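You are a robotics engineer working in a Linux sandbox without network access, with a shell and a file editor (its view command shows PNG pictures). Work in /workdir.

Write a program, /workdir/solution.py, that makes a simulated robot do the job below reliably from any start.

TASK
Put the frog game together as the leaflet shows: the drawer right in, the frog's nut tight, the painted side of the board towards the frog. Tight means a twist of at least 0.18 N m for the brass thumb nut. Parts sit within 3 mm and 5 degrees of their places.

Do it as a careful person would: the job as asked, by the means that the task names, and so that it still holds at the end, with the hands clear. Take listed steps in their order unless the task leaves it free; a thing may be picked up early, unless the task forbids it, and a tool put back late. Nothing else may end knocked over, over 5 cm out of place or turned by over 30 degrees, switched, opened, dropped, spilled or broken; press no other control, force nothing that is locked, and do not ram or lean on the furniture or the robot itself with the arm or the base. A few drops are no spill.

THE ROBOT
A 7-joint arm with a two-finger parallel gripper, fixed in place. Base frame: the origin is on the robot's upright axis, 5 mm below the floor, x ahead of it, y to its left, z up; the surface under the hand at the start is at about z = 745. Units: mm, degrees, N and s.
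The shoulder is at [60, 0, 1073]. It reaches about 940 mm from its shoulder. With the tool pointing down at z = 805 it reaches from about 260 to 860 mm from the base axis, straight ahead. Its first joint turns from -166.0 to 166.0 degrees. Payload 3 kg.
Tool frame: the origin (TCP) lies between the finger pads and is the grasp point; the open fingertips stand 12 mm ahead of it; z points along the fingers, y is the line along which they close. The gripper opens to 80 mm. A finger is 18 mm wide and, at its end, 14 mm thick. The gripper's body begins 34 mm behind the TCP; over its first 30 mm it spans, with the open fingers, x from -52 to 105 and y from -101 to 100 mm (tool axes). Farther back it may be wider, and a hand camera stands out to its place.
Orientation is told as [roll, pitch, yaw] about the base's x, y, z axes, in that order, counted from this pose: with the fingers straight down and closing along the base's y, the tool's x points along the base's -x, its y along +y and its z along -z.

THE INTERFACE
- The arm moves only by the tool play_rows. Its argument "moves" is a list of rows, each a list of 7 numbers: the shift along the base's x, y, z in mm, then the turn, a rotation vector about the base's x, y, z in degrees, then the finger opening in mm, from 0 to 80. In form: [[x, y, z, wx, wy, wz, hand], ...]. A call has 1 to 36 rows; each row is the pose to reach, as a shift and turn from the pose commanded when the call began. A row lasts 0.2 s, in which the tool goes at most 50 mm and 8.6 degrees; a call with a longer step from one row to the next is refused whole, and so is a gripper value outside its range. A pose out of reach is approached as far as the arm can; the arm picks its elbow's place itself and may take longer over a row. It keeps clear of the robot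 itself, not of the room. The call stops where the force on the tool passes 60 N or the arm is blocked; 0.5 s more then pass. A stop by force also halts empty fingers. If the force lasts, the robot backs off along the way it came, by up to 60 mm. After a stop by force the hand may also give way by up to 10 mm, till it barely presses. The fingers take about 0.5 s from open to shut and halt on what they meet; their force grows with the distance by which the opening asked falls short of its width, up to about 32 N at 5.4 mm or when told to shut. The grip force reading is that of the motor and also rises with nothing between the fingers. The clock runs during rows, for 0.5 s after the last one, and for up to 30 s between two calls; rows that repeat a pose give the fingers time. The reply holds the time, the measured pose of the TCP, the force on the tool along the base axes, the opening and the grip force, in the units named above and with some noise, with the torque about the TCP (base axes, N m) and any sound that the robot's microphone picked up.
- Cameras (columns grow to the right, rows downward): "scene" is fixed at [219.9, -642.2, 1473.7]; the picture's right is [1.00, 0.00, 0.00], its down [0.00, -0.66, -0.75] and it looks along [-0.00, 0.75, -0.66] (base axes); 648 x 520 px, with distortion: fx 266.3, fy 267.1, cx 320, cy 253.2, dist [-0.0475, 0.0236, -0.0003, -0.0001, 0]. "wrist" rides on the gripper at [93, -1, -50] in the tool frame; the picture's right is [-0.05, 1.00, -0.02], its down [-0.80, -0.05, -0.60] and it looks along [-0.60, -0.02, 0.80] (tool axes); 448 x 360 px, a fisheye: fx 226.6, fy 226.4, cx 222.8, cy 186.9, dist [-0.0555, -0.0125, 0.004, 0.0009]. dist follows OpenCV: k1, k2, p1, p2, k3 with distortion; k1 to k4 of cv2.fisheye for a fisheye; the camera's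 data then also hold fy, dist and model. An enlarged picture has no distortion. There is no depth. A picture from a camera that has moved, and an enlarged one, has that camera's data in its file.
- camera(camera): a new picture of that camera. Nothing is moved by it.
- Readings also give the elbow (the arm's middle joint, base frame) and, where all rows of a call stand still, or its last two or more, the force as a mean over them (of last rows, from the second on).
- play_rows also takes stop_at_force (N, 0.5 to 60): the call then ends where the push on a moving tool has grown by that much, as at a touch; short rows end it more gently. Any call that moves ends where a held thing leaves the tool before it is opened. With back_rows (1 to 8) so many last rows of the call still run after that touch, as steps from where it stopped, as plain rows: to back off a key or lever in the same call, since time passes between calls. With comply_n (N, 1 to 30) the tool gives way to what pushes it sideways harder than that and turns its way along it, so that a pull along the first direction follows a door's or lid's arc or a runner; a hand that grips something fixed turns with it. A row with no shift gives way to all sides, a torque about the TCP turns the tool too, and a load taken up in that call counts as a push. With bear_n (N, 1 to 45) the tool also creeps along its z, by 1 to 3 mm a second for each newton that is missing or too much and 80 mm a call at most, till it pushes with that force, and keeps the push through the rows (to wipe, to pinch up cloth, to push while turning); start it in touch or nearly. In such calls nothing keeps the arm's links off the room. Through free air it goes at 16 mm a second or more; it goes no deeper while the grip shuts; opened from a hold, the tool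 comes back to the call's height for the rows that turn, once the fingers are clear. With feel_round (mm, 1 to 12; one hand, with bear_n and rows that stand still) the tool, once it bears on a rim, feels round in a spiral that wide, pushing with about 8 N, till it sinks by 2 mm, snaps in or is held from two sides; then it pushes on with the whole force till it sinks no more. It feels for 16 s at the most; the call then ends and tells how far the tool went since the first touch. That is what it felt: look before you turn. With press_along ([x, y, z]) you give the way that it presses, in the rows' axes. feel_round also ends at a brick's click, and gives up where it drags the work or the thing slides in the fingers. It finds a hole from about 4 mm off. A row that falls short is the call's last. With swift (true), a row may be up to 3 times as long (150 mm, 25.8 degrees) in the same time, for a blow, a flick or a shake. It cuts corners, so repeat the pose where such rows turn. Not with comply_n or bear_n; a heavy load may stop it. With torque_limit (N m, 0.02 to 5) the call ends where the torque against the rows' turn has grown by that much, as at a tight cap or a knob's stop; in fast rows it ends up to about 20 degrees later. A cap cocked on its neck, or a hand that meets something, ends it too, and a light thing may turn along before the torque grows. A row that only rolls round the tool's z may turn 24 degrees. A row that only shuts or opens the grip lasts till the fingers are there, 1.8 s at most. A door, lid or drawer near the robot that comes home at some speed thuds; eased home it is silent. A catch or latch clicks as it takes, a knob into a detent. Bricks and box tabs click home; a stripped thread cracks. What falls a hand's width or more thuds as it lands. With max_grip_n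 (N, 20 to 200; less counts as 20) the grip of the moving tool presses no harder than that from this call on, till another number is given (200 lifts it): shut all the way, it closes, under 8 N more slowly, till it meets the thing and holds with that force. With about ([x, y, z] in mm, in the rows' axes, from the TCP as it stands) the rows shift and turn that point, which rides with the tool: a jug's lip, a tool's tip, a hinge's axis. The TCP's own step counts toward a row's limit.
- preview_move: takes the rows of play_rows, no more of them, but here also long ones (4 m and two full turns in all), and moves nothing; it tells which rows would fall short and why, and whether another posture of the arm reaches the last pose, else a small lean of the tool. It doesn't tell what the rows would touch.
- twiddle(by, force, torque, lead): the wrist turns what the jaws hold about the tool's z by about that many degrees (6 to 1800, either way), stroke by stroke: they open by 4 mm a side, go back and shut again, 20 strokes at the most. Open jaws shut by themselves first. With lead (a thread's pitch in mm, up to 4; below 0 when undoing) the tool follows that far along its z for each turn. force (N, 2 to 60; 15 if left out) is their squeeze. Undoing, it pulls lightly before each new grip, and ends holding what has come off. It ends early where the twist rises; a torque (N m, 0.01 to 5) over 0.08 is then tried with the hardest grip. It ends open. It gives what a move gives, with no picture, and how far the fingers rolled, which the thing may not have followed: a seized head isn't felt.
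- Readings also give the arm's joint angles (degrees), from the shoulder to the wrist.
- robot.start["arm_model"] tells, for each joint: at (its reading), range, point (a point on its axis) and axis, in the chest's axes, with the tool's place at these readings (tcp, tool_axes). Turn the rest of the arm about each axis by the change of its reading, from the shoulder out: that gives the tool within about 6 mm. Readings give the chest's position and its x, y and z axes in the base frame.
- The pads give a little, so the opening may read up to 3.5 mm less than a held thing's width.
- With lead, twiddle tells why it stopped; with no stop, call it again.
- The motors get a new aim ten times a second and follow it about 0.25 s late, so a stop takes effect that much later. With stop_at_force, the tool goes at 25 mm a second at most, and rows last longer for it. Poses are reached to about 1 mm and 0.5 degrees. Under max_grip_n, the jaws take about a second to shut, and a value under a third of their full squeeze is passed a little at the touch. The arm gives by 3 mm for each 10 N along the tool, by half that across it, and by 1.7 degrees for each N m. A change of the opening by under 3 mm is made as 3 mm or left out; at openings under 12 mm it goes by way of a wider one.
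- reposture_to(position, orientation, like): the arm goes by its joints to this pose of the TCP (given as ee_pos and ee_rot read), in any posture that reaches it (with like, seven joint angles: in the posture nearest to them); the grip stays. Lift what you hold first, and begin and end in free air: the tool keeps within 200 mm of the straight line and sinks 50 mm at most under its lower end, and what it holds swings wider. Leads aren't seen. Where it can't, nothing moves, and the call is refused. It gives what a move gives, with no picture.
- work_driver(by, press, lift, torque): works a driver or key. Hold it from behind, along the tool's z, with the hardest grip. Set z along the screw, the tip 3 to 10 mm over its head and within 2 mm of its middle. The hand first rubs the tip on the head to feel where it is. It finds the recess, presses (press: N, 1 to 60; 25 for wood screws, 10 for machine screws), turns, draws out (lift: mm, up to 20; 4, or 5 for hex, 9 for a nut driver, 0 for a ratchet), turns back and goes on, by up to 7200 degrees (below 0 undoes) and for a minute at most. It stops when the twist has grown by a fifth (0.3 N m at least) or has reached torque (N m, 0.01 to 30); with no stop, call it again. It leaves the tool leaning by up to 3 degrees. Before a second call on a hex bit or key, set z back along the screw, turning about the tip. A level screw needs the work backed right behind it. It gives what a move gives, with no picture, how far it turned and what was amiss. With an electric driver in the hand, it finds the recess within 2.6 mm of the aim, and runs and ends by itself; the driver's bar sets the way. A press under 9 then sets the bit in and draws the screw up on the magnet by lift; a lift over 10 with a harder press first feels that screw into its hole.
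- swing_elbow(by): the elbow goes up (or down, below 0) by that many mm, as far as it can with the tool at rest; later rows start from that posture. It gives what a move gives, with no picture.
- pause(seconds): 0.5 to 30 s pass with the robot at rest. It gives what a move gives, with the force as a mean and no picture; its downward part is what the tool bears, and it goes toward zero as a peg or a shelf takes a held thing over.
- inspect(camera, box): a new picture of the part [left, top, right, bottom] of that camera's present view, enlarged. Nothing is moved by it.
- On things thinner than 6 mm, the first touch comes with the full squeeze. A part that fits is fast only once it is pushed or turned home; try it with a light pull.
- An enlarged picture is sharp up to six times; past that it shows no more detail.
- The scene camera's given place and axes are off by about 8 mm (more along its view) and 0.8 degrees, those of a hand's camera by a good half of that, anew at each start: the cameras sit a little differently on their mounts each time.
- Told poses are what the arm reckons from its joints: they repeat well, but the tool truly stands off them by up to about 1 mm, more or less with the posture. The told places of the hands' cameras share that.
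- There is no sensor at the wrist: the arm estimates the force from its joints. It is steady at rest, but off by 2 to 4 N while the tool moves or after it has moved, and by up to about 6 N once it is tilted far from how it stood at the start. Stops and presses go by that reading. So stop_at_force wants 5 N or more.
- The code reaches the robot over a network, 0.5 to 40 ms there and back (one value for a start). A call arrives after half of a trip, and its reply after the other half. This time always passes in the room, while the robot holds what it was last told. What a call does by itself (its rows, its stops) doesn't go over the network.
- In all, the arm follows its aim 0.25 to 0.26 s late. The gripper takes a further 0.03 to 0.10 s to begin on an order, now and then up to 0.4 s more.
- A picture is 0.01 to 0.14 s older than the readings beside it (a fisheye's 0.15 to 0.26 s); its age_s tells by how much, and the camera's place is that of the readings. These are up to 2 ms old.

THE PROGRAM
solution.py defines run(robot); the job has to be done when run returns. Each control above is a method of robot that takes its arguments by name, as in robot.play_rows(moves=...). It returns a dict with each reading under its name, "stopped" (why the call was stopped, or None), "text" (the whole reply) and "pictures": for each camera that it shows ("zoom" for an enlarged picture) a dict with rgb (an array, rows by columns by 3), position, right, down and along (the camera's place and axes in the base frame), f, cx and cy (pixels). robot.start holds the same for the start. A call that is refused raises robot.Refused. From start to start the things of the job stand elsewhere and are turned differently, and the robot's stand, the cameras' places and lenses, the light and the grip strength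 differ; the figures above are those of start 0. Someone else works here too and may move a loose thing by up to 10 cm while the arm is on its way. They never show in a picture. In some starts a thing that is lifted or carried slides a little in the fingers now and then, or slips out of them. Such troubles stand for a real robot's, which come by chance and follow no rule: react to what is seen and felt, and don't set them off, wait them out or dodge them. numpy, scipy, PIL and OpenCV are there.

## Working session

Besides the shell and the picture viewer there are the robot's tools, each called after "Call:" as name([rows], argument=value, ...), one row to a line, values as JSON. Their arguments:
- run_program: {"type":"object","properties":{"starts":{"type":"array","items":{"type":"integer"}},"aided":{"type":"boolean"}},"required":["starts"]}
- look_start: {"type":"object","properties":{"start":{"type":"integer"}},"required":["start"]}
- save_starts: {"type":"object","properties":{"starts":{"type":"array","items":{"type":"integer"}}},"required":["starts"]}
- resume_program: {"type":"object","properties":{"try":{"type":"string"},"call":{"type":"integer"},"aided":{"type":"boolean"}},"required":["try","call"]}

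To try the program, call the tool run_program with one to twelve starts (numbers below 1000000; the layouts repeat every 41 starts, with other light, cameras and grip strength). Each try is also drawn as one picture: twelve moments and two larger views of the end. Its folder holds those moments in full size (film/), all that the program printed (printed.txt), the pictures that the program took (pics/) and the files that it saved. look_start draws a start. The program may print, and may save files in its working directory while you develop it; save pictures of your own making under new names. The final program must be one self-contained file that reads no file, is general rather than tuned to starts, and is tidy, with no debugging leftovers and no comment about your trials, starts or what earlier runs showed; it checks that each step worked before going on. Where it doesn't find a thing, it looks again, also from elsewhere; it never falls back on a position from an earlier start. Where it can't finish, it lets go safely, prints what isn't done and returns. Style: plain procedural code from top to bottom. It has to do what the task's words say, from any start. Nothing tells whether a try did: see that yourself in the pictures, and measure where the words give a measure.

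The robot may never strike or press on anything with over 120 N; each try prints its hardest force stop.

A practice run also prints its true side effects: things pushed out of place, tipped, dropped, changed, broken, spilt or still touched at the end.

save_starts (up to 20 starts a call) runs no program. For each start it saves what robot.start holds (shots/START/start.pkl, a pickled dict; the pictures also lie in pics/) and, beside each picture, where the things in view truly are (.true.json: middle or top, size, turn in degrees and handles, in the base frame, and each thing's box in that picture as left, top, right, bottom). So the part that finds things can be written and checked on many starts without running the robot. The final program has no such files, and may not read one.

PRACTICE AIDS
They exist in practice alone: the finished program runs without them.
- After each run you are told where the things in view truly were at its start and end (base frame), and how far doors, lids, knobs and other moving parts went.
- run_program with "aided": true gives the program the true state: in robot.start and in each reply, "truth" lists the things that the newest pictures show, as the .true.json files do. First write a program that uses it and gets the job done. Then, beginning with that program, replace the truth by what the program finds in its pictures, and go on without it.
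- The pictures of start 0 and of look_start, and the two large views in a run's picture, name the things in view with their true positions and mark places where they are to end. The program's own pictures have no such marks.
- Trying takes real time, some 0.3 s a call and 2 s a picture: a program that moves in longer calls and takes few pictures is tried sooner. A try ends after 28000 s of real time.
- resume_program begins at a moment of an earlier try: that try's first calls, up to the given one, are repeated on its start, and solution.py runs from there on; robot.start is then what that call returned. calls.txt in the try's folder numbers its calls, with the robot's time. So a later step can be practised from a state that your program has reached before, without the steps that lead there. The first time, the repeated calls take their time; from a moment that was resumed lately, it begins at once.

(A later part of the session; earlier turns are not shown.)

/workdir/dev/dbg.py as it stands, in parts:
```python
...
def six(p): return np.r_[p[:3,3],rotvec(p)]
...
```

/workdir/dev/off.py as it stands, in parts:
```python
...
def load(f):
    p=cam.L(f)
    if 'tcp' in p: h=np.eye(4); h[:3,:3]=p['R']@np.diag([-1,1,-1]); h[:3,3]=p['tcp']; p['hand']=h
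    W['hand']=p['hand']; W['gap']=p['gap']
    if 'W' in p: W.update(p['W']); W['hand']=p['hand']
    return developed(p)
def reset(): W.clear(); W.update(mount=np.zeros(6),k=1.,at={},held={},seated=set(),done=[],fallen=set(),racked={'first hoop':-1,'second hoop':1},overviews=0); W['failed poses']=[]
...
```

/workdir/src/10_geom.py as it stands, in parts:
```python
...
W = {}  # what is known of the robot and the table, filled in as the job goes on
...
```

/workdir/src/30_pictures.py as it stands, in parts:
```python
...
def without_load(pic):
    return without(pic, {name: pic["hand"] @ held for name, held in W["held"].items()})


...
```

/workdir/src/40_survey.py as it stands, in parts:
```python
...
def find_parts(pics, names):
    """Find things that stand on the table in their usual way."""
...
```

```bash
cd /workdir; cat src/70_job.py; cat dev/dbg.py dev/build.sh dev/lg.py dev/off.py dev/show.py dev/ed.py
```

```text
# ---------------------------------------------------------------- the steps of the leaflet

# How high over its seat a part first meets the case, and how low it comes once it has found its way in.
ENTRIES = {"frog": (16, 3.5), "nut": (12, 8.5), "wheel": (18, 3.5), "hoop": (11, 3), "board": (50, 6)}
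PROBES = [(0, 0, 0), (0, 0, 0), (1.2, 0, 0), (-1.2, 0, 0), (0, 0, 1), (0, 0, -1)]  # x, y and yaw tried in turn


def hand_for(name, pose_in_case):
    return W["at"]["case"] @ pose_in_case @ inverse(W["held"][name])


def bring_over(name, grip, pose_in_case):
    """Carry the held part to high over a pose in the case, and measure both."""
    for _ in range(3):
        if travel(aloft(hand_for(name, pose_in_case))) or not measure_load(name, grip):
            return False
        if look("case"):
            return (trouble(hand_for(name, shift(z=1) @ grip["seat"]), grip["width"], W["at"]) < np.inf
                    and not travel(aloft(hand_for(name, pose_in_case))))
        find_again()
    return False


def lower_in(name, grip):
    """Lower the held part into its seat. True if it is felt to stop down there."""
    def height():
        return (W["hand"] - hand_for(name, grip["seat"]))[2, 3]

    mouth, low = np.array(ENTRIES[kind_of(name)]) * W["k"]
    above = shift(z=mouth + 5) @ grip["seat"]
    if not bring_over(name, grip, above):
        return False
    for x, y, yaw in PROBES:
        if height() < mouth + 5:
            move(shift(z=mouth + 8 - height()) @ W["hand"], step=5)
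        elif feel(shift(z=3) @ hand_for(name, above)):
            move(shift(z=12) @ W["hand"], step=5)
        if not measure_load(name, grip):
            return False
        if not look("case"):
            if not bring_over(name, grip, above):
                return False
            continue
        start = shift(*place(turn(z=yaw_of(W["hand"])), [x, y, 0])) @ hand_for(name, above @ turn(z=yaw))
        settle(start)
        touched = feel(shift(z=-mouth - 13) @ start, force=8, step=2.5)
        if touched and holding(grip) and low < height() < mouth + 3 and name not in ("wheel", "board"):
            log("stuck", name, height())  # DEV
            play([np.zeros(6)] * 2, bear_n=12, feel_round=3, press_along=[0, 0, -1])
            touched = feel(shift(z=-10) @ W["hand"], force=8, step=2.5)
        log("lowered", name, (x, yaw), six(inverse(W["at"]["case"] @ grip["seat"]) @ W["hand"] @ W["held"][name]))  # DEV
        if touched and holding(grip) and height() < low:
            return True
    W["failed poses"].append(hand_for(name, grip["seat"]))
    return False


def screw_down():
    """Turn the nut down its stud, stroke by stroke, till it twice stands a twist well over 0.18 N m."""
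    grip, W["opening"] = grips_of("nut")[0], 24 * W["k"] + 12
    seated = W["at"]["nut"] @ grip["hold"]
    if off_by(W["hand"], seated)[0] > 12 and (travel(aloft(seated)) or not look("case")
                                              or feel(shift(z=2) @ W["at"]["nut"] @ grip["hold"])):
        return False
    start, stops = upright(*W["hand"][:3, 3], yaw_of(seated)), 0
    for turns in np.arange(0, 8, STROKE / 360):
        if turns:
            start[2, 3] = max(start[2, 3] - STROKE / 360, seated[2, 3])
            move(start, step_turn=8)
        torque = 0.28 if turns < 7 else 0.21  # smooth pads slip before the higher one
        reply = call("twiddle", by=STROKE, force=60, torque=torque, lead=1.0)
        stops = stops + 1 if "torque" in (reply["stopped"] or "") else 0
        if stops or not turns: log("twiddled", turns, six(inverse(seated) @ W["hand"]), reply["text"][:150].replace("\n", "|"))  # DEV
        if stops == 2:
            break
    let_go()
    return stops == 2


def start_drawer(grip):
    """Put the held drawer's back into the opening. True if it went in."""
    def held_squarely():
        return measure_load("drawer", grip) and near(inverse(W["held"]["drawer"]), grip["hold"], 6, 3.5)

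    before = drawer_in_by(-8)
    if travel(aloft(hand_for("drawer", before))) or not held_squarely() or feel(hand_for("drawer", before)):
        return False
    for side, up in ((0, 0), (0, -1.8), (1.2, 0), (-1.2, 0), (0, 1.8)):
        if not held_squarely():
            return False
        offset = shift(side, 0, up)
        settle(hand_for("drawer", offset @ before))
        if not feel(hand_for("drawer", offset @ drawer_in_by(15)), force=6, step=1.5):
            feel(hand_for("drawer", offset @ grip["seat"]), force=7, step=4)
        log("drawer", side, up, six(inverse(W["at"]["case"] @ grip["seat"]) @ W["hand"] @ W["held"]["drawer"]))  # DEV
        if off_by(W["hand"], hand_for("drawer", grip["seat"]))[0] < 20:
            return True
        move(hand_for("drawer", before), step=8)
    return False


def drawer_depth():
    """How far the drawer, as last seen, is in its opening; 0 if it isn't."""
    pose = inverse(W["at"]["case"] @ drawer_in_by(0)) @ W["at"]["drawer"]
    return pose[1, 3] if abs(pose[0, 3]) < 15 and abs(yaw_of(pose)) < 8 and 0 < pose[1, 3] < 200 else 0


def push_drawer():
    """Push the drawer home by its knob, with the fingers shut, till the case itself begins to slide."""
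    def pusher(y, stance):
        return W["at"]["case"] @ shift(0, y, 2 - 38 * k) @ stance

    def awkward(stance):
        return max(4, trouble(pusher(out, stance), 0, W["at"]) + strain(pusher(home, stance))
                   + 12 / max(0.01, gap_between(0, pusher(home, stance), "case", W["at"]["case"])))

    k, W["opening"] = W["k"], 0
    out, home = min(drawer_depth(), 55) - 243 * k - 24, -95 * k - 10
    stance = min((turn(x=lean) @ turn(z=yaw) for lean in (20, 14, 26) for yaw in (90, -90)), key=awkward)
    if travel(aloft(pusher(out, stance))) or not look("case") or feel(pusher(out, stance)):
        return False
    feel(pusher(home + 4, stance), force=25, step=4)
    short = home - place(inverse(W["at"]["case"]), W["hand"][:3, 3])[1]
    log("pushed", short, W["force"])  # DEV
    W["at"]["drawer"] = W["at"]["case"] @ shift(y=-max(0, short)) @ seats_of("drawer")[0]
    move(shift(*(-20 * W["at"]["case"][:3, 1])) @ W["hand"], step=8)
    return short < 2


def choose_grip(name):
    """A grip that does from where a part lies to its seat, after making room or laying it anew. None if it fails."""
    if name == "drawer" and not make_room():
        return None
    for _ in range(5):
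        grip, cost = (None, np.inf) if upset(name) else easiest(grips_with_seats(name), name, W["at"])
        plan = cost > 60 and name not in ("board", *W["racked"]) and plan_laying(name, limit=cost - 30)
        if not plan:
            log("plan", name, cost, grip and (six(grip["take"]), yaw_of(grip["seat"])))  # DEV
            if grip or "first hoop" in W["seated"] or not make_room():  # that hoop bars the holes to slide the case by
                return grip
        elif not set_aside(name, *plan):
            break
    return None


def bring_in(name):
    """Take a part from where it is to its seat; the nut stays in the fingers. False if something went amiss."""
    grip = choose_grip(name)
    if grip is None:
        return False
    if name == "drawer":  # when held it hides the case from the camera, so the case is measured before and after
        if travel(aloft(W["at"]["case"] @ grip["seat"] @ grip["hold"])) or not look("case"):
            return False
        if not pick_up(name, grip) or not start_drawer(grip):
            return False
        let_go()
        return look("case") and drawer_depth() > 10
    if not pick_up(name, grip) or not lower_in(name, grip):
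        return False
    if name != "nut":
        let_go()
    W["held"].clear()
    W["at"][name] = W["at"]["case"] @ grip["seat"]
    return True


def give_up_for_lost(name, last_seen):
    """Have a part sought on the table next time, in any way that it may lie."""
    W["at"][name] = last_seen
    W["seated"].discard(name)
    W["held"].pop(name, None)
    W["racked"].pop(name, None)
    if kind_of(name) in TUMBLED:
        W["fallen"].add(name)


def sits_right(name):
    """Look whether a part is in its seat, from up to three sides."""
    at, W["opening"] = W["at"], 80
    shown = {"drawer": "knob", "nut": "bore"}.get(name, name)
    slant, distance = {"drawer": (8, 230), "board": (40, 330)}.get(name, (25, 230))
    spins = {"wheel": range(0, 180, 15), "hoop": (0, -5, 5)}.get(kind_of(name), [0])
    for yaw in (90, 45, 135):
        look_from(points_of(shown, at[name]).mean(0), distance,
                  yaw_of(at["case"]) + yaw + np.array([0, -30, 30, -60, 60]), slant)
        if not look("case"):
            find_again()
            continue
        pic = enlarged(around(shown, at[name], 15))
        pose, quality = max((fit([pic], shown, at[name] @ turn(x=spin), (3, 3, 0.03, 0.02, 0.02, 0.5), (3, 1.5, 1))
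                             for spin in spins), key=lambda found: found[1])
        off = np.linalg.norm(points_of(shown, pose).mean(0) - points_of(shown, at[name]).mean(0))
        dump(pic, "sits_" + name, (shown, pose))  # DEV
        log("sits", name, quality, off, tilt_of(pose), name == "board" and paint_in_front([pic], pose))  # DEV
        if quality < 0.3:
            continue
        if name == "board" and paint_in_front([pic], pose) < 0:
            at[name] = pose @ turn(z=180)
            return False
        if kind_of(name) == "hoop" and tilt_of(pose) > 3:
            at[name] = pose
            return False
        if off < (2.5 if name == "drawer" else 3.5):
            return True
    give_up_for_lost(name, at[name])
    return False


def put_in(name):
    """One go at fitting a part, from where the last one left it."""
    if name not in W["at"]:
        return False
    on_stud = name == "nut" and off_by(W["at"]["nut"], W["at"]["case"] @ seats_of("nut")[0])[0] < 10
    if not (on_stud or (name == "drawer" and drawer_depth() > 10) or bring_in(name)):
        return False
    W["seated"].add(name)
    W["racked"].pop(name, None)
    W["fallen"].discard(name)
    if name == "drawer":
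        return push_drawer() and sits_right(name)
    if name == "nut":
        return screw_down() or (sits_right(name) and screw_down())
    return sits_right(name)


def clear_hand():
    """Put back what the hand still holds, or note that it has fallen, and raise the hand."""
    for name in list(W["held"]):
        if W["gap"] < 2 or not put_down(name, W["taken from"]):
            give_up_for_lost(name, W["taken from"])
    let_go()


def work():
    for name in SEATS:
        for _ in range(8 * (name not in W["done"])):
            dump(W["wide"], "step_" + name)  # DEV
            if put_in(name):
                W["done"].append(name)
                break
            log("AMISS", name)  # DEV
            clear_hand()
            find_again()
        if name not in W["done"]:
            print("Not done:", *(part + "," for part in SEATS if part not in W["done"]))
            return


def run(robot):
    W.update(robot=robot, opening=80, k=1.0, table=745.0, mount=np.zeros(6), overviews=0, at={}, held={},
             racked={"first hoop": -1, "second hoop": 1}, fallen=set(), seated=set(), done=[])
    W["failed poses"] = []
    call("pause", seconds=0.5)
    if not survey():
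        print("Nothing is done: the case wasn't found.")
        return
    log(W["mount"], W["k"], W["table"], *W["scores"].values())  # DEV
    work()
import pickle
np.set_printoptions(precision=2,suppress=True,linewidth=200)
def six(p): return np.r_[p[:3,3],rotvec(p)]
def log(*a):
    t=' '.join(f'{x:.2f}' if isinstance(x,(float,np.floating)) else str(x) for x in a)
    if 'robot' in W: open('log.txt','a').write(f"[{W.get('n',0)}] {t}\n")
    else: print(t)
def scene(P,rad,name):
    if 'sc' not in W: W['sc']=W['robot'].start['pictures'].get('scene') or call('camera',camera='scene')['pictures']['scene']
    pic=W['sc']; d=np.asarray(P,float)-pic['position']; x,y,z=d@pic['right'],d@pic['down'],d@pic['along']
    u,v=x/z,y/z; k=pic['dist']; r2=u*u+v*v; g=1+k[0]*r2+k[1]*r2**2; u,v=pic['cx']+pic['f']*u*g,pic['cy']+pic['f']*v*g; h=pic['f']*rad/z
    try: cv2.imwrite(name+'.png',call('inspect',camera='scene',box=[float(x) for x in (u-h*1.25,v-h,u+h*1.25,v+h)])['pictures']['zoom']['rgb'][:,:,::-1])
    except W['robot'].Refused as e: print(e)
def state(): 
    import copy
    d={k:copy.deepcopy(v) for k,v in W.items() if k not in ('robot','wide','sc')}
    if 'wide' in W: d['wide']={k:v for k,v in W['wide'].items() if k not in('like','image','clear')}; d['wide']['rgb']=np.zeros((360,448,0))
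    return d
def dump(pic,name,*things,old=None,quality=None,pivot=None):
    if 'robot' not in W: return
    name=f"{W['n']:03d}_{name}".replace(' ','_')
    if old is not None:
        f=old if pivot is None else pivot; log(name,six(inverse(f)@things[0][1]@inverse(old)@f),quality)
    d={k:v for k,v in pic.items() if k not in('like','image','clear')}; d['gap']=W['gap']; d['things']=things; d['old']=old; d['W']=state()
    pickle.dump(d,open(name+'.pkl','wb'))
_call=call
def call(control,**a):
    r=_call(control,**a); W['n']=W.get('n',0)+1
    if r.get('truth'): W['truth']=r['truth']
    extra=[l for l in r['text'].split('\n') if l.startswith(('sound','heard','note'))]
    if r['stopped'] or extra: log(control,str(r['stopped'])[:110],extra,W['hand'][:3,3],W['force'],'gap',W['gap'],'j',W['joints'][2],W['joints'][6])
    return r
DROPS=['drawer','frog','nut','wheel','first hoop','board']
if 'run' in globals() and '__file__' in globals() and 'cam' not in globals() or 'cam' not in globals():
    _run,_pick_up,_work=run,pick_up,work
    def run(robot):
        W['aided']=bool(robot.start.get('truth')); _run(robot)
    def pick_up(name,grip):
        ok=_pick_up(name,grip)
        if ok and W.get('aided') and name in DROPS and name not in W.setdefault('dropped',[]):
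            W['dropped'].append(name); rng=np.random.default_rng(int(W['hand'][0,3]*10)); h=rng.uniform(0,130); d=unit(W['at']['case'][:3,3]-W['hand'][:3,3])*max(0,h-90)
            log('DROP',name,h+30); move(shift(d[0],d[1],h)@W['hand'])
            call('play_rows',moves=[[0,0,0,0,0,0,float(min(80,W['gap']+4))],[0,0,0,0,0,0,float(min(80,W['gap']+4))],[0,0,25,0,0,0,float(min(80,W['gap']+4))]]); fingers(0)
        return ok
    def work():
        if not W.get('aided'): return _work()
        for name in SEATS:
            for _ in range(4*(name not in W['done'])):
                dump(W["wide"], "step_" + name)
                if put_in(name): W['done'].append(name); break
                log("AMISS", name); clear_hand()
                if name=='board' and _==1: break
                find_again()
        print('not done',[n for n in SEATS if n not in W['done']])
#!/bin/bash
# build.sh [final | resume RUN/NNN_step.pkl]
cd /workdir
if [ "$1" = final ]; then cat src/*.py | grep -v '# DEV$' > solution.py
else cat src/*.py dev/dbg.py > solution.py
 if [ "$1" = resume ]; then python3 - "$2" >> solution.py <<'P'
import pickle,sys,base64,zlib
d=pickle.load(open(sys.argv[1],'rb'))['W']; d.pop('edge scores',0); d.pop('truth',0)
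print(f"""
def run(robot):
    import base64,zlib
    W.update(pickle.loads(zlib.decompress(base64.b64decode({base64.b64encode(zlib.compress(pickle.dumps(d)))!r})))); W['robot']=robot; call('pause',seconds=.5); work()
""")
P
 fi
fi
#!/usr/bin/env python3
# lg.py [-a] run... : the unusual lines of the logs
import sys,re,glob,numpy as np
al='-a' in sys.argv
for r in [d for a in sys.argv[1:] if a[0]!='-' for d in sorted(glob.glob('/workdir/runs/'+a))]:
    print('==',r.split('/')[-1]); sits=[]
    for l in open(r+'/log.txt'):
        l=l.rstrip().replace('stopped in row','row').replace('np.float64','').replace('array','')
        l=re.sub(r'the force on the tool changed by as much as was asked.*?\[\] ','TOUCH ',l); l=re.sub(' +',' ',l).replace('[ ','[').replace(' ]',']').replace(' ,',',')
        l=re.sub(r'(\d\.\d)\d+(?=[ \],].*\])',r'\1',l)
        if not al:
            m=re.match(r'\[\d+\] \d+_(look|held)_(\S+) \[(.*)\] (\S+)',l)
            if m:
                v=np.abs(np.array(m[3].split(),float))
                if v[:3].max()<2 and v[3:5].max()<2 and (v[5]<1.5 or m[2]=='nut') and float(m[4])>0.5: continue
            if re.match(r'\[\d+\] (grip|in holes|slid None|twiddle the twist|tight)',l) and 'BAD' not in l: continue
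            if 'TOUCH' in l: last=l; pend=True; sits.append(l); continue
            m=re.match(r'\[\d+\] plan (\D+) (\S+) ',l)
            if m and float(m[2])<25: continue
            m=re.match(r'\[\d+\] (lowered|drawer) (.*?)\(?0,? 0\)? \[(.*)\]',l)
            if l.split()[1] in('lowered','drawer') and sits: sits.pop()
            if m:
                v=np.abs(np.array(m[3].split(),float))
                if v[:2].max()<1.3 and v[2]<(7.5 if 'nut' in l else 2.2): continue
            m=re.match(r'\[\d+\] sits (\D+) (\S+) (\S+) (\S+)',l)
            if m and float(m[2])>0.5 and float(m[3])<1.5: continue
            m=re.match(r'\[\d+\] pushed (\S+)',l)
            if m and -4.5<float(m[1])<-2: continue
            m=re.match(r'\[\d+\] twiddled (\S+)',l)
            if m and (float(m[1])==0 or 4.6<float(m[1])<6.2): continue
        for s in sits: print(s[:150])
        sits=[]; print(l[:170])
import sys,glob,pickle,time; sys.path.insert(0,'/workdir/dev')
import cam
for f in sorted(glob.glob('/workdir/src/*.py')): exec(compile(open(f).read(),f,'exec'))
exec(open('/workdir/dev/dbg.py').read())
np.set_printoptions(precision=2,suppress=True,linewidth=170)
def load(f):
    p=cam.L(f)
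    if 'tcp' in p: h=np.eye(4); h[:3,:3]=p['R']@np.diag([-1,1,-1]); h[:3,3]=p['tcp']; p['hand']=h
    W['hand']=p['hand']; W['gap']=p['gap']
    if 'W' in p: W.update(p['W']); W['hand']=p['hand']
    return developed(p)
def reset(): W.clear(); W.update(mount=np.zeros(6),k=1.,at={},held={},seated=set(),done=[],fallen=set(),racked={'first hoop':-1,'second hoop':1},overviews=0); W['failed poses']=[]
NM={'frog game case':('case',(0,0,9.5)),'scoring drawer':('drawer',(0,0,-22.25)),'green frog':('frog',(-17,5.6,-29.3)),'paddle wheel':('wheel',(0,0,0)),'painted back board':('board',(0,0,-60)),'brass thumb nut':('nut',(0,0,-7)),'brass hoop':('hoop',(0,0,-32.4))}
def truth(s):
    T=cam.truth(s%41); k=T[0]['size'][0]/250; o={}; hs=[]
    for t in T:
        if t['name'] in NM:
            n,d=NM[t['name']]; o[n]=upright(*t['centre'],t['yaw'])@shift(*np.array(d)*k)
            if n=='hoop': hs.append(o[n])
    if len(hs)==2: o['rack']=upright(*(hs[0][:2,3]+hs[1][:2,3])/2,T[0]['foot_top_z'][0],yaw_of(hs[0]))
    return o,k,T[0]['foot_top_z'][0]
def draw(pic,name,pose,im=None,reach=1):
    im=pic['rgb'].copy() if im is None else im
    o=outline_of(pic,name,pose); e=find_edges(pic,o,pose,reach)
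    for pts,c in ((project(pic,place(pose,o[0])),(255,0,0)),(project(pic,place(pose,e[0])),(0,255,255))):
        for q in pts:
            if np.abs(q).max()<5000: cv2.circle(im,tuple((q*8).round().astype(int).tolist()),7,c,-1,cv2.LINE_AA,3)
    return im
# show.py out cols size pkls...  : draws dumps with their fitted outlines
exec(open('/workdir/dev/off.py').read())
ims=[]
for f in sys.argv[4:]:
    if f.endswith('png'): im=cv2.imread(f)[:,:,::-1].copy()
    else:
        reset(); p=load(f); im=p['rgb'].copy()
        for n,pose in p.get('things',()): draw(p,n,pose,im)
    s=int(sys.argv[3])/im.shape[1]; im=cv2.resize(im,None,fx=s,fy=s,interpolation=cv2.INTER_AREA if s<1 else cv2.INTER_CUBIC)
    cv2.putText(im,f.split('start')[-1][:-4],(3,12),0,0.4,(255,0,255),1); ims.append(im)
cam.W(sys.argv[1],cam.tile(ims,int(sys.argv[2])))
def sub(f,a,b):
    import glob
    f=glob.glob('/workdir/src/%s*'%f)[0] if '/' not in f else f
    s=open(f).read(); assert s.count(a)==1,(f,a,s.count(a)); open(f,'w').write(s.replace(a,b))
def func(f,name,new):
    import glob,re
    f=glob.glob('/workdir/src/%s*'%f)[0]
    s=open(f).read(); m=re.search(r'^def %s\(.*?(?=\n\n\n|\Z)'%name,s,re.S|re.M); assert m,name
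    open(f,'w').write(s[:m.start()]+new.strip('\n')+(s[m.end():] or '\n') if new else s[:m.start()]+s[m.end()+3:])
```

```bash
cd /workdir; python3 dev/lg.py 026_start29 | head -40; python3 dev/lg.py 026_start33 | head -30; python3 dev/lg.py 026_start39 | head -30
```

```text
== 026_start29
[64] [-2.8 -1.2 6.6 -0.4 -0.1 -0.36] 0.96 740.00 0.41 0.11 0.92 0.72 0.85 0.62 0.58
[64] room 89.02 56.76 2517.75
[64] aside frog 0 16 (3, ([572.4, 84.4, 740., 0., 0., 0.]))
[86] room 56.18 6.11 2495.75
[86] slide 37 180.00
[101] room 5.53 5.53 5.53
[139] pushed -1.9 [-3.2 4.8 -1.3]
[144] 144_look_case [0.5 3.0 -0.4 -0. 0. -0.08] 0.96
[163] SLID 0.69 0.94
[210] play_rows row 5: TOUCH [435.8 373. 838.] [-0.3 0.1 0.] gap 22.80 j 0.00 -33.80
[210] stuck nut 10.44
[211] play_rows row 2: it sank and bears again, or is held from two sides; the commanded pose is now the measured o [] [434.7 371.3 834.] [0.7 0.8 -0.5] gap 22.80 j 0.20 
[212] lowered nut (0, 0) [-1.4 0.0 6.4 0.0 0.0 -0.18]
[293] twiddled 6.6 [-1.2 1.2 0.0 -0.1 -0.0 -12.0] time_s: 708.8|ee_pos: [434.3, 371.5, 827.7]|ee_rot: [-0.1, -0.1, 66.1]|wrist_force: [1.2, 0.6, -2.2]|mean force: [1.0, 0
[295] twiddled 6.8 [-1.6 0.7 0.1 -0.0 -0.0 -2.5] time_s: 721.5|ee_pos: [434.7, 371.0, 827.8]|ee_rot: [-0.1, -0.1, 75.6]|wrist_force: [1.4, 1.3, -1.1]|mean force: [1.3, 1.
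[311] grip wheel 0.0 59.7 [-0.1 0.2 0.2 -0.1 -0. -0.23] BAD
[311] AMISS wheel
[332] again [1.8 0.6 0.1 -0. -0.0 -0.08] 0.82
[335] 335_look_wheel [-0. -0. 0. 0. 0. 0.] 0.00
[335] AMISS wheel
[356] again [-0.0 -0.0 -0. -0.0 0. -0.16] 0.81
[359] 359_look_wheel [-0. -0. 0. 0. 0. 0.] 0.00
[359] AMISS wheel
[380] again [0.3 -0.0 -0. 0.0 0. 0.11] 0.81
[383] 383_look_wheel [-0. -0. 0. 0. 0. 0.] 0.00
[383] AMISS wheel
[404] again [-0.2 0.1 0.0 0. -0. 0.05] 0.83
[407] 407_look_wheel [-0. -0. 0. 0. 0. 0.] 0.00
[407] AMISS wheel
[428] again [-0.1 -0.2 -0. -0.0 0. -0.16] 0.82
[431] 431_look_wheel [-0. -0. 0. 0. 0. 0.] 0.00
[431] AMISS wheel
[452] again [0.2 -0.0 0. 0. 0. 0.16] 0.82
[455] 455_look_wheel [-0. -0. 0. 0. 0. 0.] 0.00
[455] AMISS wheel
[476] again [-0.0 0.1 0. 0. -0. -0.] 0.83
[479] 479_look_wheel [-0. -0. 0. 0. 0. 0.] 0.00
[479] AMISS wheel
[500] again [-0.1 -0.2 -0.0 -0.0 0. -0.12] 0.81
== 026_start33
[52] [-4.1 3.6 0.9 0.3 0.1 0.26] 1.08 732.75 0.24 -0.09 0.80 0.69 0.80 0.55 0.84
[52] room 29.91 1.68 42.77
[52] aside wheel 0 16 (5, ([303.9, 458.6, 746.7, 0., 0., 0.]))
[68] SLID 0.03 1.00
[68] 068_held_wheel [0.0 0.3 -29.9 -0.2 -0.2 -3.] 1.00
[69] play_rows row 1: the held thing left the tool; the commanded pose is now the measured one [] [324.8 472.2 790.9] [0.7 2.4 1.] gap 0.00 j 5.30 6.70
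[69] AMISS drawer
[90] again [-0.1 0.7 0. -0. -0. -0.13] 0.80
[90] room 30.19 1.95 42.88
[90] slide 6 0.00
[103] room 1.91 1.91 1.91
[112] 112_look_drawer [0.5 -0.7 -0. -0. -0. 2.18] 0.01
[112] AMISS drawer
[133] again [0.3 -0.2 -0.4 0. -0. -0.21] 0.85
[133] room 1.88 1.88 1.88
[133] aside drawer 0 8 (12, ([396.7, 656.3, 732.7, -0., -0., -150.]))
[191] pushed -0.8 [-3.6 6.1 0.8]
[196] 196_look_case [0.4 2.7 -0.3 0. 0. -0.15] 0.97
[215] 215_held_frog [0.0 0.2 -0.0 0.0 0.1 -2.36] 0.89
[226] play_rows row 10: TOUCH [574.6 459.3 856.6] [0.3 -0.6 0.6] gap 41.30 j -18.70 -106.10
[226] stuck frog 5.72
[227] play_rows row 2: it sank and bears again, or is held from two sides; the commanded pose is now the measured o [] [573.8 459.1 850.7] [1.1 0.8 0.6] gap 41.30 j -18.6
[236] sits frog 0.56 1.67 0.02 False
[368] 368_look_first_hoop [-0.8 0.7 0. -0. -0. 0.89] 0.35
[368] AMISS first hoop
[389] again [-0.0 0.2 -0.1 -0.0 -0.0 -0.05] 0.83
[392] 392_look_first_hoop [-0.2 0.8 0. -0. -0. 0.68] 0.36
[392] AMISS first hoop
[413] again [0.3 0.0 0. 0. -0.0 0.04] 0.79
== 026_start39
[52] [-2.5 -2.9 -3.3 -0.1 0.3 -0.46] 1.03 741.62 0.43 0.12 0.79 0.69 0.84 0.70 0.85
[52] room 40.78 0.26 9175.76
[52] slide 28 0.00
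[59] play_rows row 35: the force on the tool passed its limit at 60 N (the readings are from after the stop); the [] [517.7 315.9 819.7] [-0.2 3.4 0.7] gap 44.80 j 17.20 
[59] slid row 35: the force on the tool passed its limit at 60 N (the readings are from after the stop); the commanded pose is now the measured one 43.2 [-0.2 3.4 0.7] [0
[65] 065_look_case [-0.3 -5.4 0.1 -0. 0. -2.67] 0.95
[65] AMISS drawer
[86] again [-0.4 0.4 -0.0 0. -0. 0.07] 0.86
[86] room 33.26 0.03 1121.72
[86] slide 15 0.00
[100] 100_look_case [-1.4 -2.2 0.1 0. -0.0 -1.33] 0.93
[100] room 26.77 0.57 71.32
[100] slide 3 0.00
[113] room 1.00 1.00 1.00
[149] pushed 2.0 [-6. 10.5 -2.3]
[150] AMISS drawer
[171] again [0.5 -0.7 -0.5 0.0 0. 0.06] 0.82
[176] pushed 0.9 [-6.3 10.8 -1.6]
[218] sits frog 0.58 1.90 0.02 False
[329] 329_look_case [7.7 1.1 -0.0 0.0 -0. -0.99] 0.89
[340] lowered wheel (0, 0) [-0.2 1.5 -0.4 0.0 -0.1 0.04]
[364] 364_held_first_hoop [-0.3 0.1 0.1 -0.0 0.0 -2.34] 0.83
[402] SLID 0.56 0.86
```

```bash
cd /workdir; ls runs/026_start29 | grep -E '^(30|31|32|33)' | tr '\n' ' '; ls runs/026_start29 | grep -v pkl; python3 dev/show.py /tmp/a.png 4 400 runs/026_start29/3[0-3]*_{ov,look_wheel}.pkl
```

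```text
301_look_wheel.pkl 304_look_wheel.pkl 317_ov.pkl 320_ov.pkl 323_ov.pkl 326_ov.pkl 329_ov.pkl 332_ov.pkl 332_step_wheel.pkl 335_look_wheel.pkl calls.txt
film
film.png
log.txt
pics
printed.txt
solution.py
```

View /tmp/a.png

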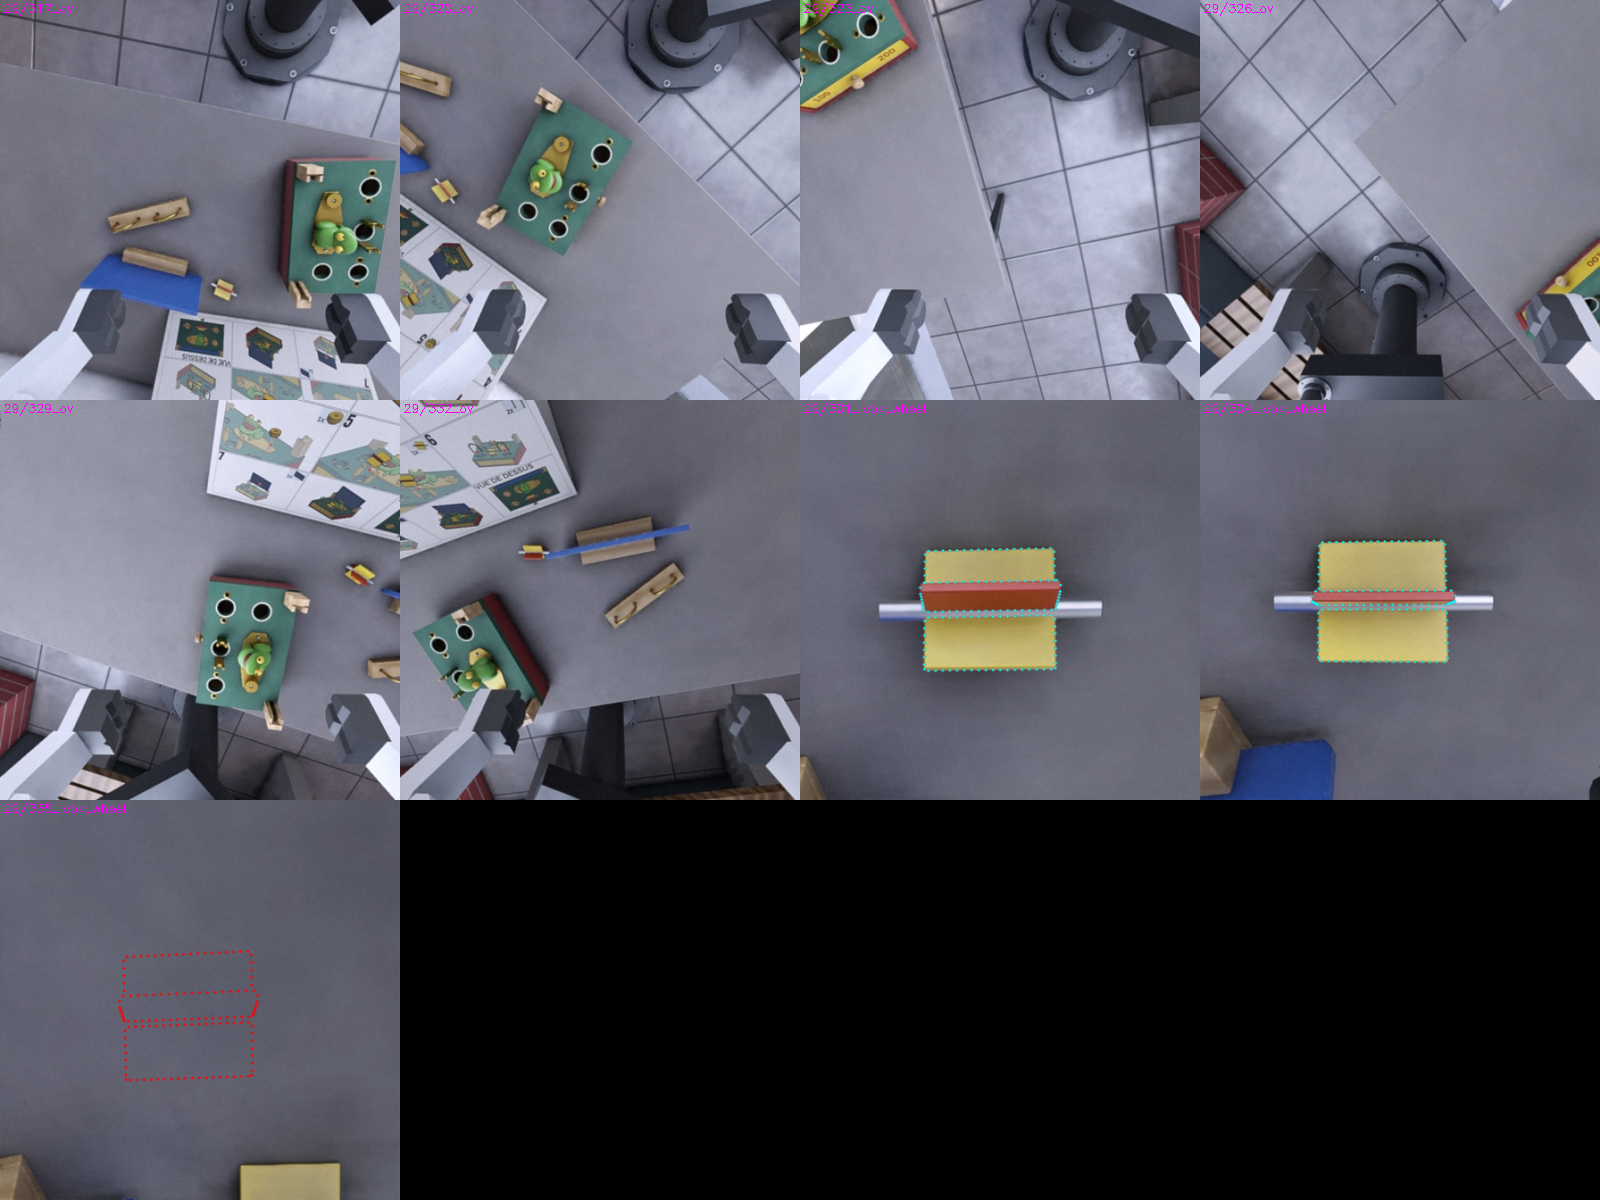

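```bash
cd /workdir; cat > /tmp/t1.py <<'E'
exec(open('/workdir/dev/off.py').read())
reset()
pics=[without_load(load(f)) for f in sorted(glob.glob('/workdir/runs/026_start29/3[123]*_ov.pkl'))[:6]]
print(W['at'].keys(), W['top'])
for n in ('wheel','board','groove','drilled','first hoop','second hoop'): print(n,six(W['at'].pop(n)))
_s=search
def search(p,n,r,c,w):
    o=_s(p,n,r,c,w); print('   ',n,c,round(o[0],2),six(o[1])); return o
find_parts(pics,['board','drilled','wheel'])
E
python3 /tmp/t1.py
```

```text
dict_keys(['case', 'leaflet', 'board', 'groove', 'drilled', 'first hoop', 'second hoop', 'wheel', 'drawer', 'frog', 'nut']) (array([[  0.58,   0.82,   0.  , 321.6 ],
       [ -0.82,   0.58,   0.  , 336.71],
       [  0.  ,   0.  ,   1.  , 740.  ],
       [  0.  ,   0.  ,   0.  ,   1.  ]]), array([-339.37,    0.  ]), array([471.93, 434.42]))
wheel [649.09 351.35 752.52  -0.    -0.   -69.23]
board [785.63 275.38 745.78  -0.    -0.   123.48]
groove [785.86 276.13 739.99   0.    -0.   123.61]
drilled [709.46 186.53 740.     0.    -0.   151.78]
first hoop [747.67 165.55 745.78  -0.    -0.   152.11]
second hoop [670.82 207.35 745.78   0.    -0.   152.41]
    board [776.   304.   803.57] 0.37 [786.66 274.69 745.78   0.     0.   124.  ]
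    drilled [684.   200.   748.67] 0.72 [710.39 185.79 740.     0.     0.   152.  ]
    drilled [ 376.   -236.    748.67] 0.18 [ 351.64 -215.7   740.      0.      0.    124.  ]
    drilled [-392.    328.    748.67] 0.0 [-363.58  291.47  740.      0.      0.    128.  ]
    drilled [712.   412.   748.67] 0.0 [787.1 487.1 740.    0.    0.  122. ]
    wheel [-272.    732.    752.52] -0.01 [-304.78  703.74  752.52    0.      0.    -54.  ]
    wheel [-340.    632.    752.52] -0.0 [-378.43  661.39  752.52    0.      0.    156.  ]
    wheel [-284.    548.    752.52] -0.33 [-331.48  520.87  752.52    0.      0.    -54.  ]
    wheel [-28.   624.   752.52] -0.64 [-28.   646.61 752.52   0.     0.   -54.  ]
```

```bash
cd /workdir; python3 dev/show.py /tmp/a.png 3 520 runs/026_start33/368_look*.pkl runs/026_start33/112_look*.pkl runs/026_start33/068_held*.pkl; grep -h "look_.*hoop" runs/026_start*/log.txt runs/022_start*/log.txt | awk '{print $NF}' | sort -n | tr '\n' ' '; python3 dev/lg.py 026_start31 | head -30;
```

```text
0.32 0.33 0.34 0.34 0.35 0.35 0.35 0.35 0.35 0.36 0.36 0.36 0.36 0.36 0.37 0.44 0.45 0.45 0.46 0.47 0.47 0.47 0.48 0.50 0.53 0.53 0.54 0.54 0.55 0.55 0.56 0.56 0.57 0.61 0.61 0.61 0.62 0.64 0.66 0.67 0.67 0.67 0.68 0.71 0.72 0.72 0.73 0.73 0.73 0.74 0.74 0.75 0.75 0.75 0.75 0.75 0.75 0.76 0.76 0.76 0.77 0.77 0.77 0.77 0.77 0.77 0.77 0.78 0.78 0.78 0.78 0.78 0.78 0.78 0.79 0.79 0.80 0.80 0.80 0.80 0.81 0.83 == 026_start31
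[52] [-1.9 3.1 3.9 0.2 0.1 -0.25] 0.97 745.35 0.41 0.10 0.80 0.62 0.90 0.57 0.82
[52] room 24.61 24.61 24.61
[52] aside frog 0 16 (3, ([617.0, -95.3, 745.3, 0., 0., 0.]))
[74] room 2.61 2.61 2.61
[117] 117_look_case [0.0 4.2 0.0 -0. 0. -0.16] 0.96
[142] SLID 0.65 0.95
[142] 142_held_frog [-0.5 -0.2 2.4 -0.0 1.7 0.03] 0.95
[170] play_rows row 8: the held thing left the tool; the commanded pose is now the measured one ['heard: thud'] [682.6 0.3 912.8] [-0.4 -0.3 0.4] gap 0.00 j -17.00 -72.10
[170] AMISS nut
[191] again [-0.2 0.0 -0.4 0. 0.0 -0.06] 0.76
[191] fallen nut 0.72
[201] lies nut [0.8 0.3 0.0 0.8] [709.9 -13.4 757.5 87.9 21.5 22.64] 89.80
[201] aside nut 90 0
[201] plan nut inf None
[201] room 3.21 3.21 3.21
[201] aside nut 90 0
[201] plan nut inf None
[201] room 3.21 3.21 3.21
[201] aside nut 90 0
[201] plan nut inf None
[201] room 3.21 3.21 3.21
[201] aside nut 90 0
[201] plan nut inf None
[201] room 3.21 3.21 3.21
[201] aside nut 90 0
[201] plan nut inf None
[201] room 3.21 3.21 3.21
[201] AMISS nut
[222] again [-0.3 0.4 -0. 0. -0. 0.09] 0.78
```

View /tmp/a.png

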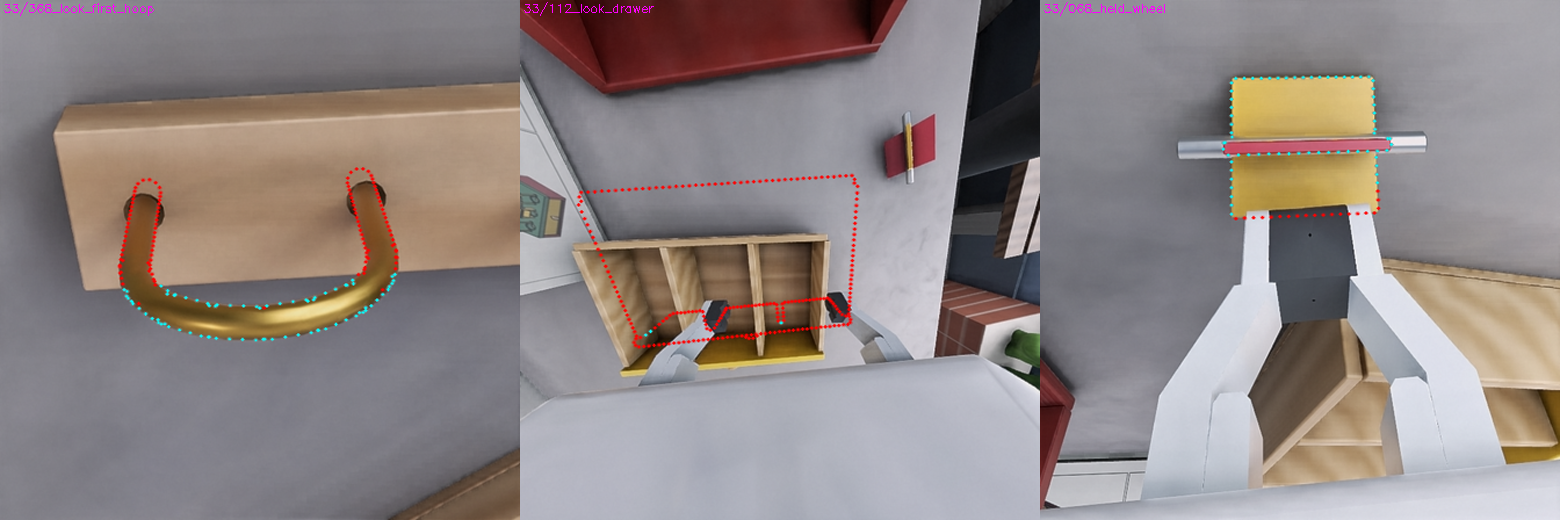

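```bash
cd /workdir; python3 dev/show.py /tmp/a.png 3 480 runs/026_start31/201_lies*.pkl runs/026_start31/1[78]*_ov.pkl ; python3 dev/lg.py 026_start36 | head -24; python3 dev/lg.py 026_start37 | head -40
```

```text
== 026_start36
[52] [-1.0 -2.2 -1.1 -0.1 0.2 0.2] 1.03 738.30 0.36 0.06 0.84 0.65 0.80 0.71 0.82
[52] room 31.63 2.30 1763.59
[52] aside frog 0 16 (4, ([551.6, 407.9, 738.3, 0., 0., -60.]))
[74] room 32.77 3.44 1763.59
[74] aside frog 0 16 (5, ([551.6, 407.9, 738.3, 0., 0., -60.]))
[90] SLID 0.75 0.96
[90] 090_held_frog [-0.1 -0.2 2.3 -0.0 1.1 -0.06] 0.96
[93] play_rows row 13: TOUCH [540. 401.9 779.3] [-1.4 2.7 -1.1] gap 40.00 j -9.10 2.30
[96] room 32.88 3.55 1763.59
[96] aside frog 0 16 (5, ([551.6, 407.9, 738.3, 0., 0., -60.]))
[115] room 32.84 3.51 1763.59
[115] aside frog 0 16 (5, ([551.6, 407.9, 738.3, 0., 0., -60.]))
[137] room 32.76 3.43 1763.59
[137] aside frog 0 16 (5, ([551.6, 407.9, 738.3, 0., 0., -60.]))
[156] play_rows row 12: TOUCH [540.4 401.4 781.8] [-1.9 2.1 -1.5] gap 40.50 j -8.80 4.00
[159] room 32.75 3.42 1763.59
[159] aside frog 0 16 (5, ([551.6, 407.9, 738.3, 0., 0., -60.]))
[162] 162_look_frog [-0.0 0.5 -0. -0. -0. -1.41] 0.47
[178] room 32.72 3.39 1763.59
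[178] aside frog 0 16 (5, ([551.6, 407.9, 738.3, 0., 0., -60.]))
[194] SLID 0.74 0.97
[200] room 32.85 3.52 1763.59
[200] aside frog 0 16 (5, ([551.6, 407.9, 738.3, 0., 0., -60.]))
== 026_start37
[52] [-0.4 -0.3 -2.5 -0.4 0.1 0.22] 0.95 730.35 0.46 0.13 0.83 0.72 0.86 0.68 0.84
[52] room 51.42 24.05 498.21
[52] aside wheel 0 16 (5, ([165.2, 502.6, 742.7, 0., 0., 90.]))
[72] room 27.28 0.07 476.21
[72] slide 5 0.00
[85] room 0.07 0.07 0.07
[127] pushed -1.9 [-5.3 3.2 -0.9]
[132] 132_look_case [-0.1 4.2 0. 0. 0. -0.02] 0.96
[192] SLID 0.65 0.96
[192] 192_held_nut [6.8 0.1 -3.0 0.0 -0.8 0.03] 0.96
[199] play_rows row 6: TOUCH [510.4 305.7 828.4] [-1.7 -0.3 1.5] gap 22.40 j -13.30 -40.70
[199] stuck nut 8.12
[200] play_rows row 2: it sank and bears again, or is held from two sides; the commanded pose is now the measured o [] [510.4 302.1 823.1] [-2.3 -0.9 0.6] gap 22.40 j -12
[201] lowered nut (0, 0) [-1.7 -2.6 2.9 0.6 -0.4 0.22]
[204] twiddle the jaws are shut, and hold nothing [] [510.2 300.7 822.7] [-1.2 -0.8 0.9] gap 0.00 j -2.30 -35.90
[206] twiddle the jaws are shut, and hold nothing [] [511.1 302. 822.4] [-1.6 -0.5 1.] gap 0.00 j -2.20 -36.10
[208] twiddle the jaws are shut, and hold nothing [] [510.4 302.8 822.9] [-1.8 -1.3 1.] gap 0.00 j -2.30 -35.80
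[210] twiddle the jaws are shut, and hold nothing [] [510.7 301.8 822.2] [-0.8 0.5 0.1] gap 0.00 j -2.20 -36.30
[212] twiddle the jaws are shut, and hold nothing [] [510.7 301.8 822.2] [-0.6 0.4 0.6] gap 0.00 j -2.30 -35.90
[214] twiddle the jaws are shut, and hold nothing [] [510.1 302.8 822.3] [-1.5 -0.7 0.4] gap 0.00 j -2.10 -36.00
[216] twiddle the jaws are shut, and hold nothing [] [511.2 302.1 822.] [-1.2 0.1 0.4] gap 0.00 j -2.30 -35.80
[218] twiddle the jaws are shut, and hold nothing [] [510.8 302.3 821.9] [-1.8 -1.1 0.1] gap 0.00 j -2.30 -35.80
[220] twiddle the jaws are shut, and hold nothing [] [510.3 302.1 821.3] [-1.7 0.2 -0.2] gap 0.00 j -2.20 -35.80
[222] twiddle the jaws are shut, and hold nothing [] [510.2 302. 821.4] [-1. 0. 0.4] gap 0.00 j -2.10 -36.00
[224] twiddle the jaws are shut, and hold nothing [] [510.6 302.8 821.3] [-0.5 -0.5 -0.6] gap 0.00 j -2.20 -35.70
[226] twiddle the jaws are shut, and hold nothing [] [511.1 301.4 821.6] [-2.5 0.6 -1.1] gap 0.00 j -1.80 -36.60
[228] twiddle the jaws are shut, and hold nothing [] [510.2 303. 821.6] [-3.5 -1.8 -0.6] gap 0.00 j -2.30 -35.50
[230] twiddle the jaws are shut, and hold nothing [] [510.4 301.8 821.8] [-1.6 0.3 0.] gap 0.00 j -1.90 -36.20
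[232] twiddle the jaws are shut, and hold nothing [] [510.2 302.3 821.6] [-2.4 0.6 -0.9] gap 0.00 j -2.20 -35.50
[302] 302_look_case [2.3 2.6 0.3 -0. 0.0 1.35] 0.84
[304] sits nut 0.47 1.77 0.02 False
[406] AMISS nut
[427] again [0.5 1. 0.0 -0.0 -0. -0.38] 0.87
[534] sits nut 0.41 1.57 0.01 False
[636] AMISS nut
[657] again [0.4 0.3 0.1 -0.0 0. -0.65] 0.83
[764] sits nut 0.32 1.74 0.02 False
[866] AMISS nut
[887] again [0.5 0.3 -0.0 -0.0 0. -0.41] 0.84Exception ignored on flushing sys.stdout:
BrokenPipeError: [Errno 32] Broken pipe
```

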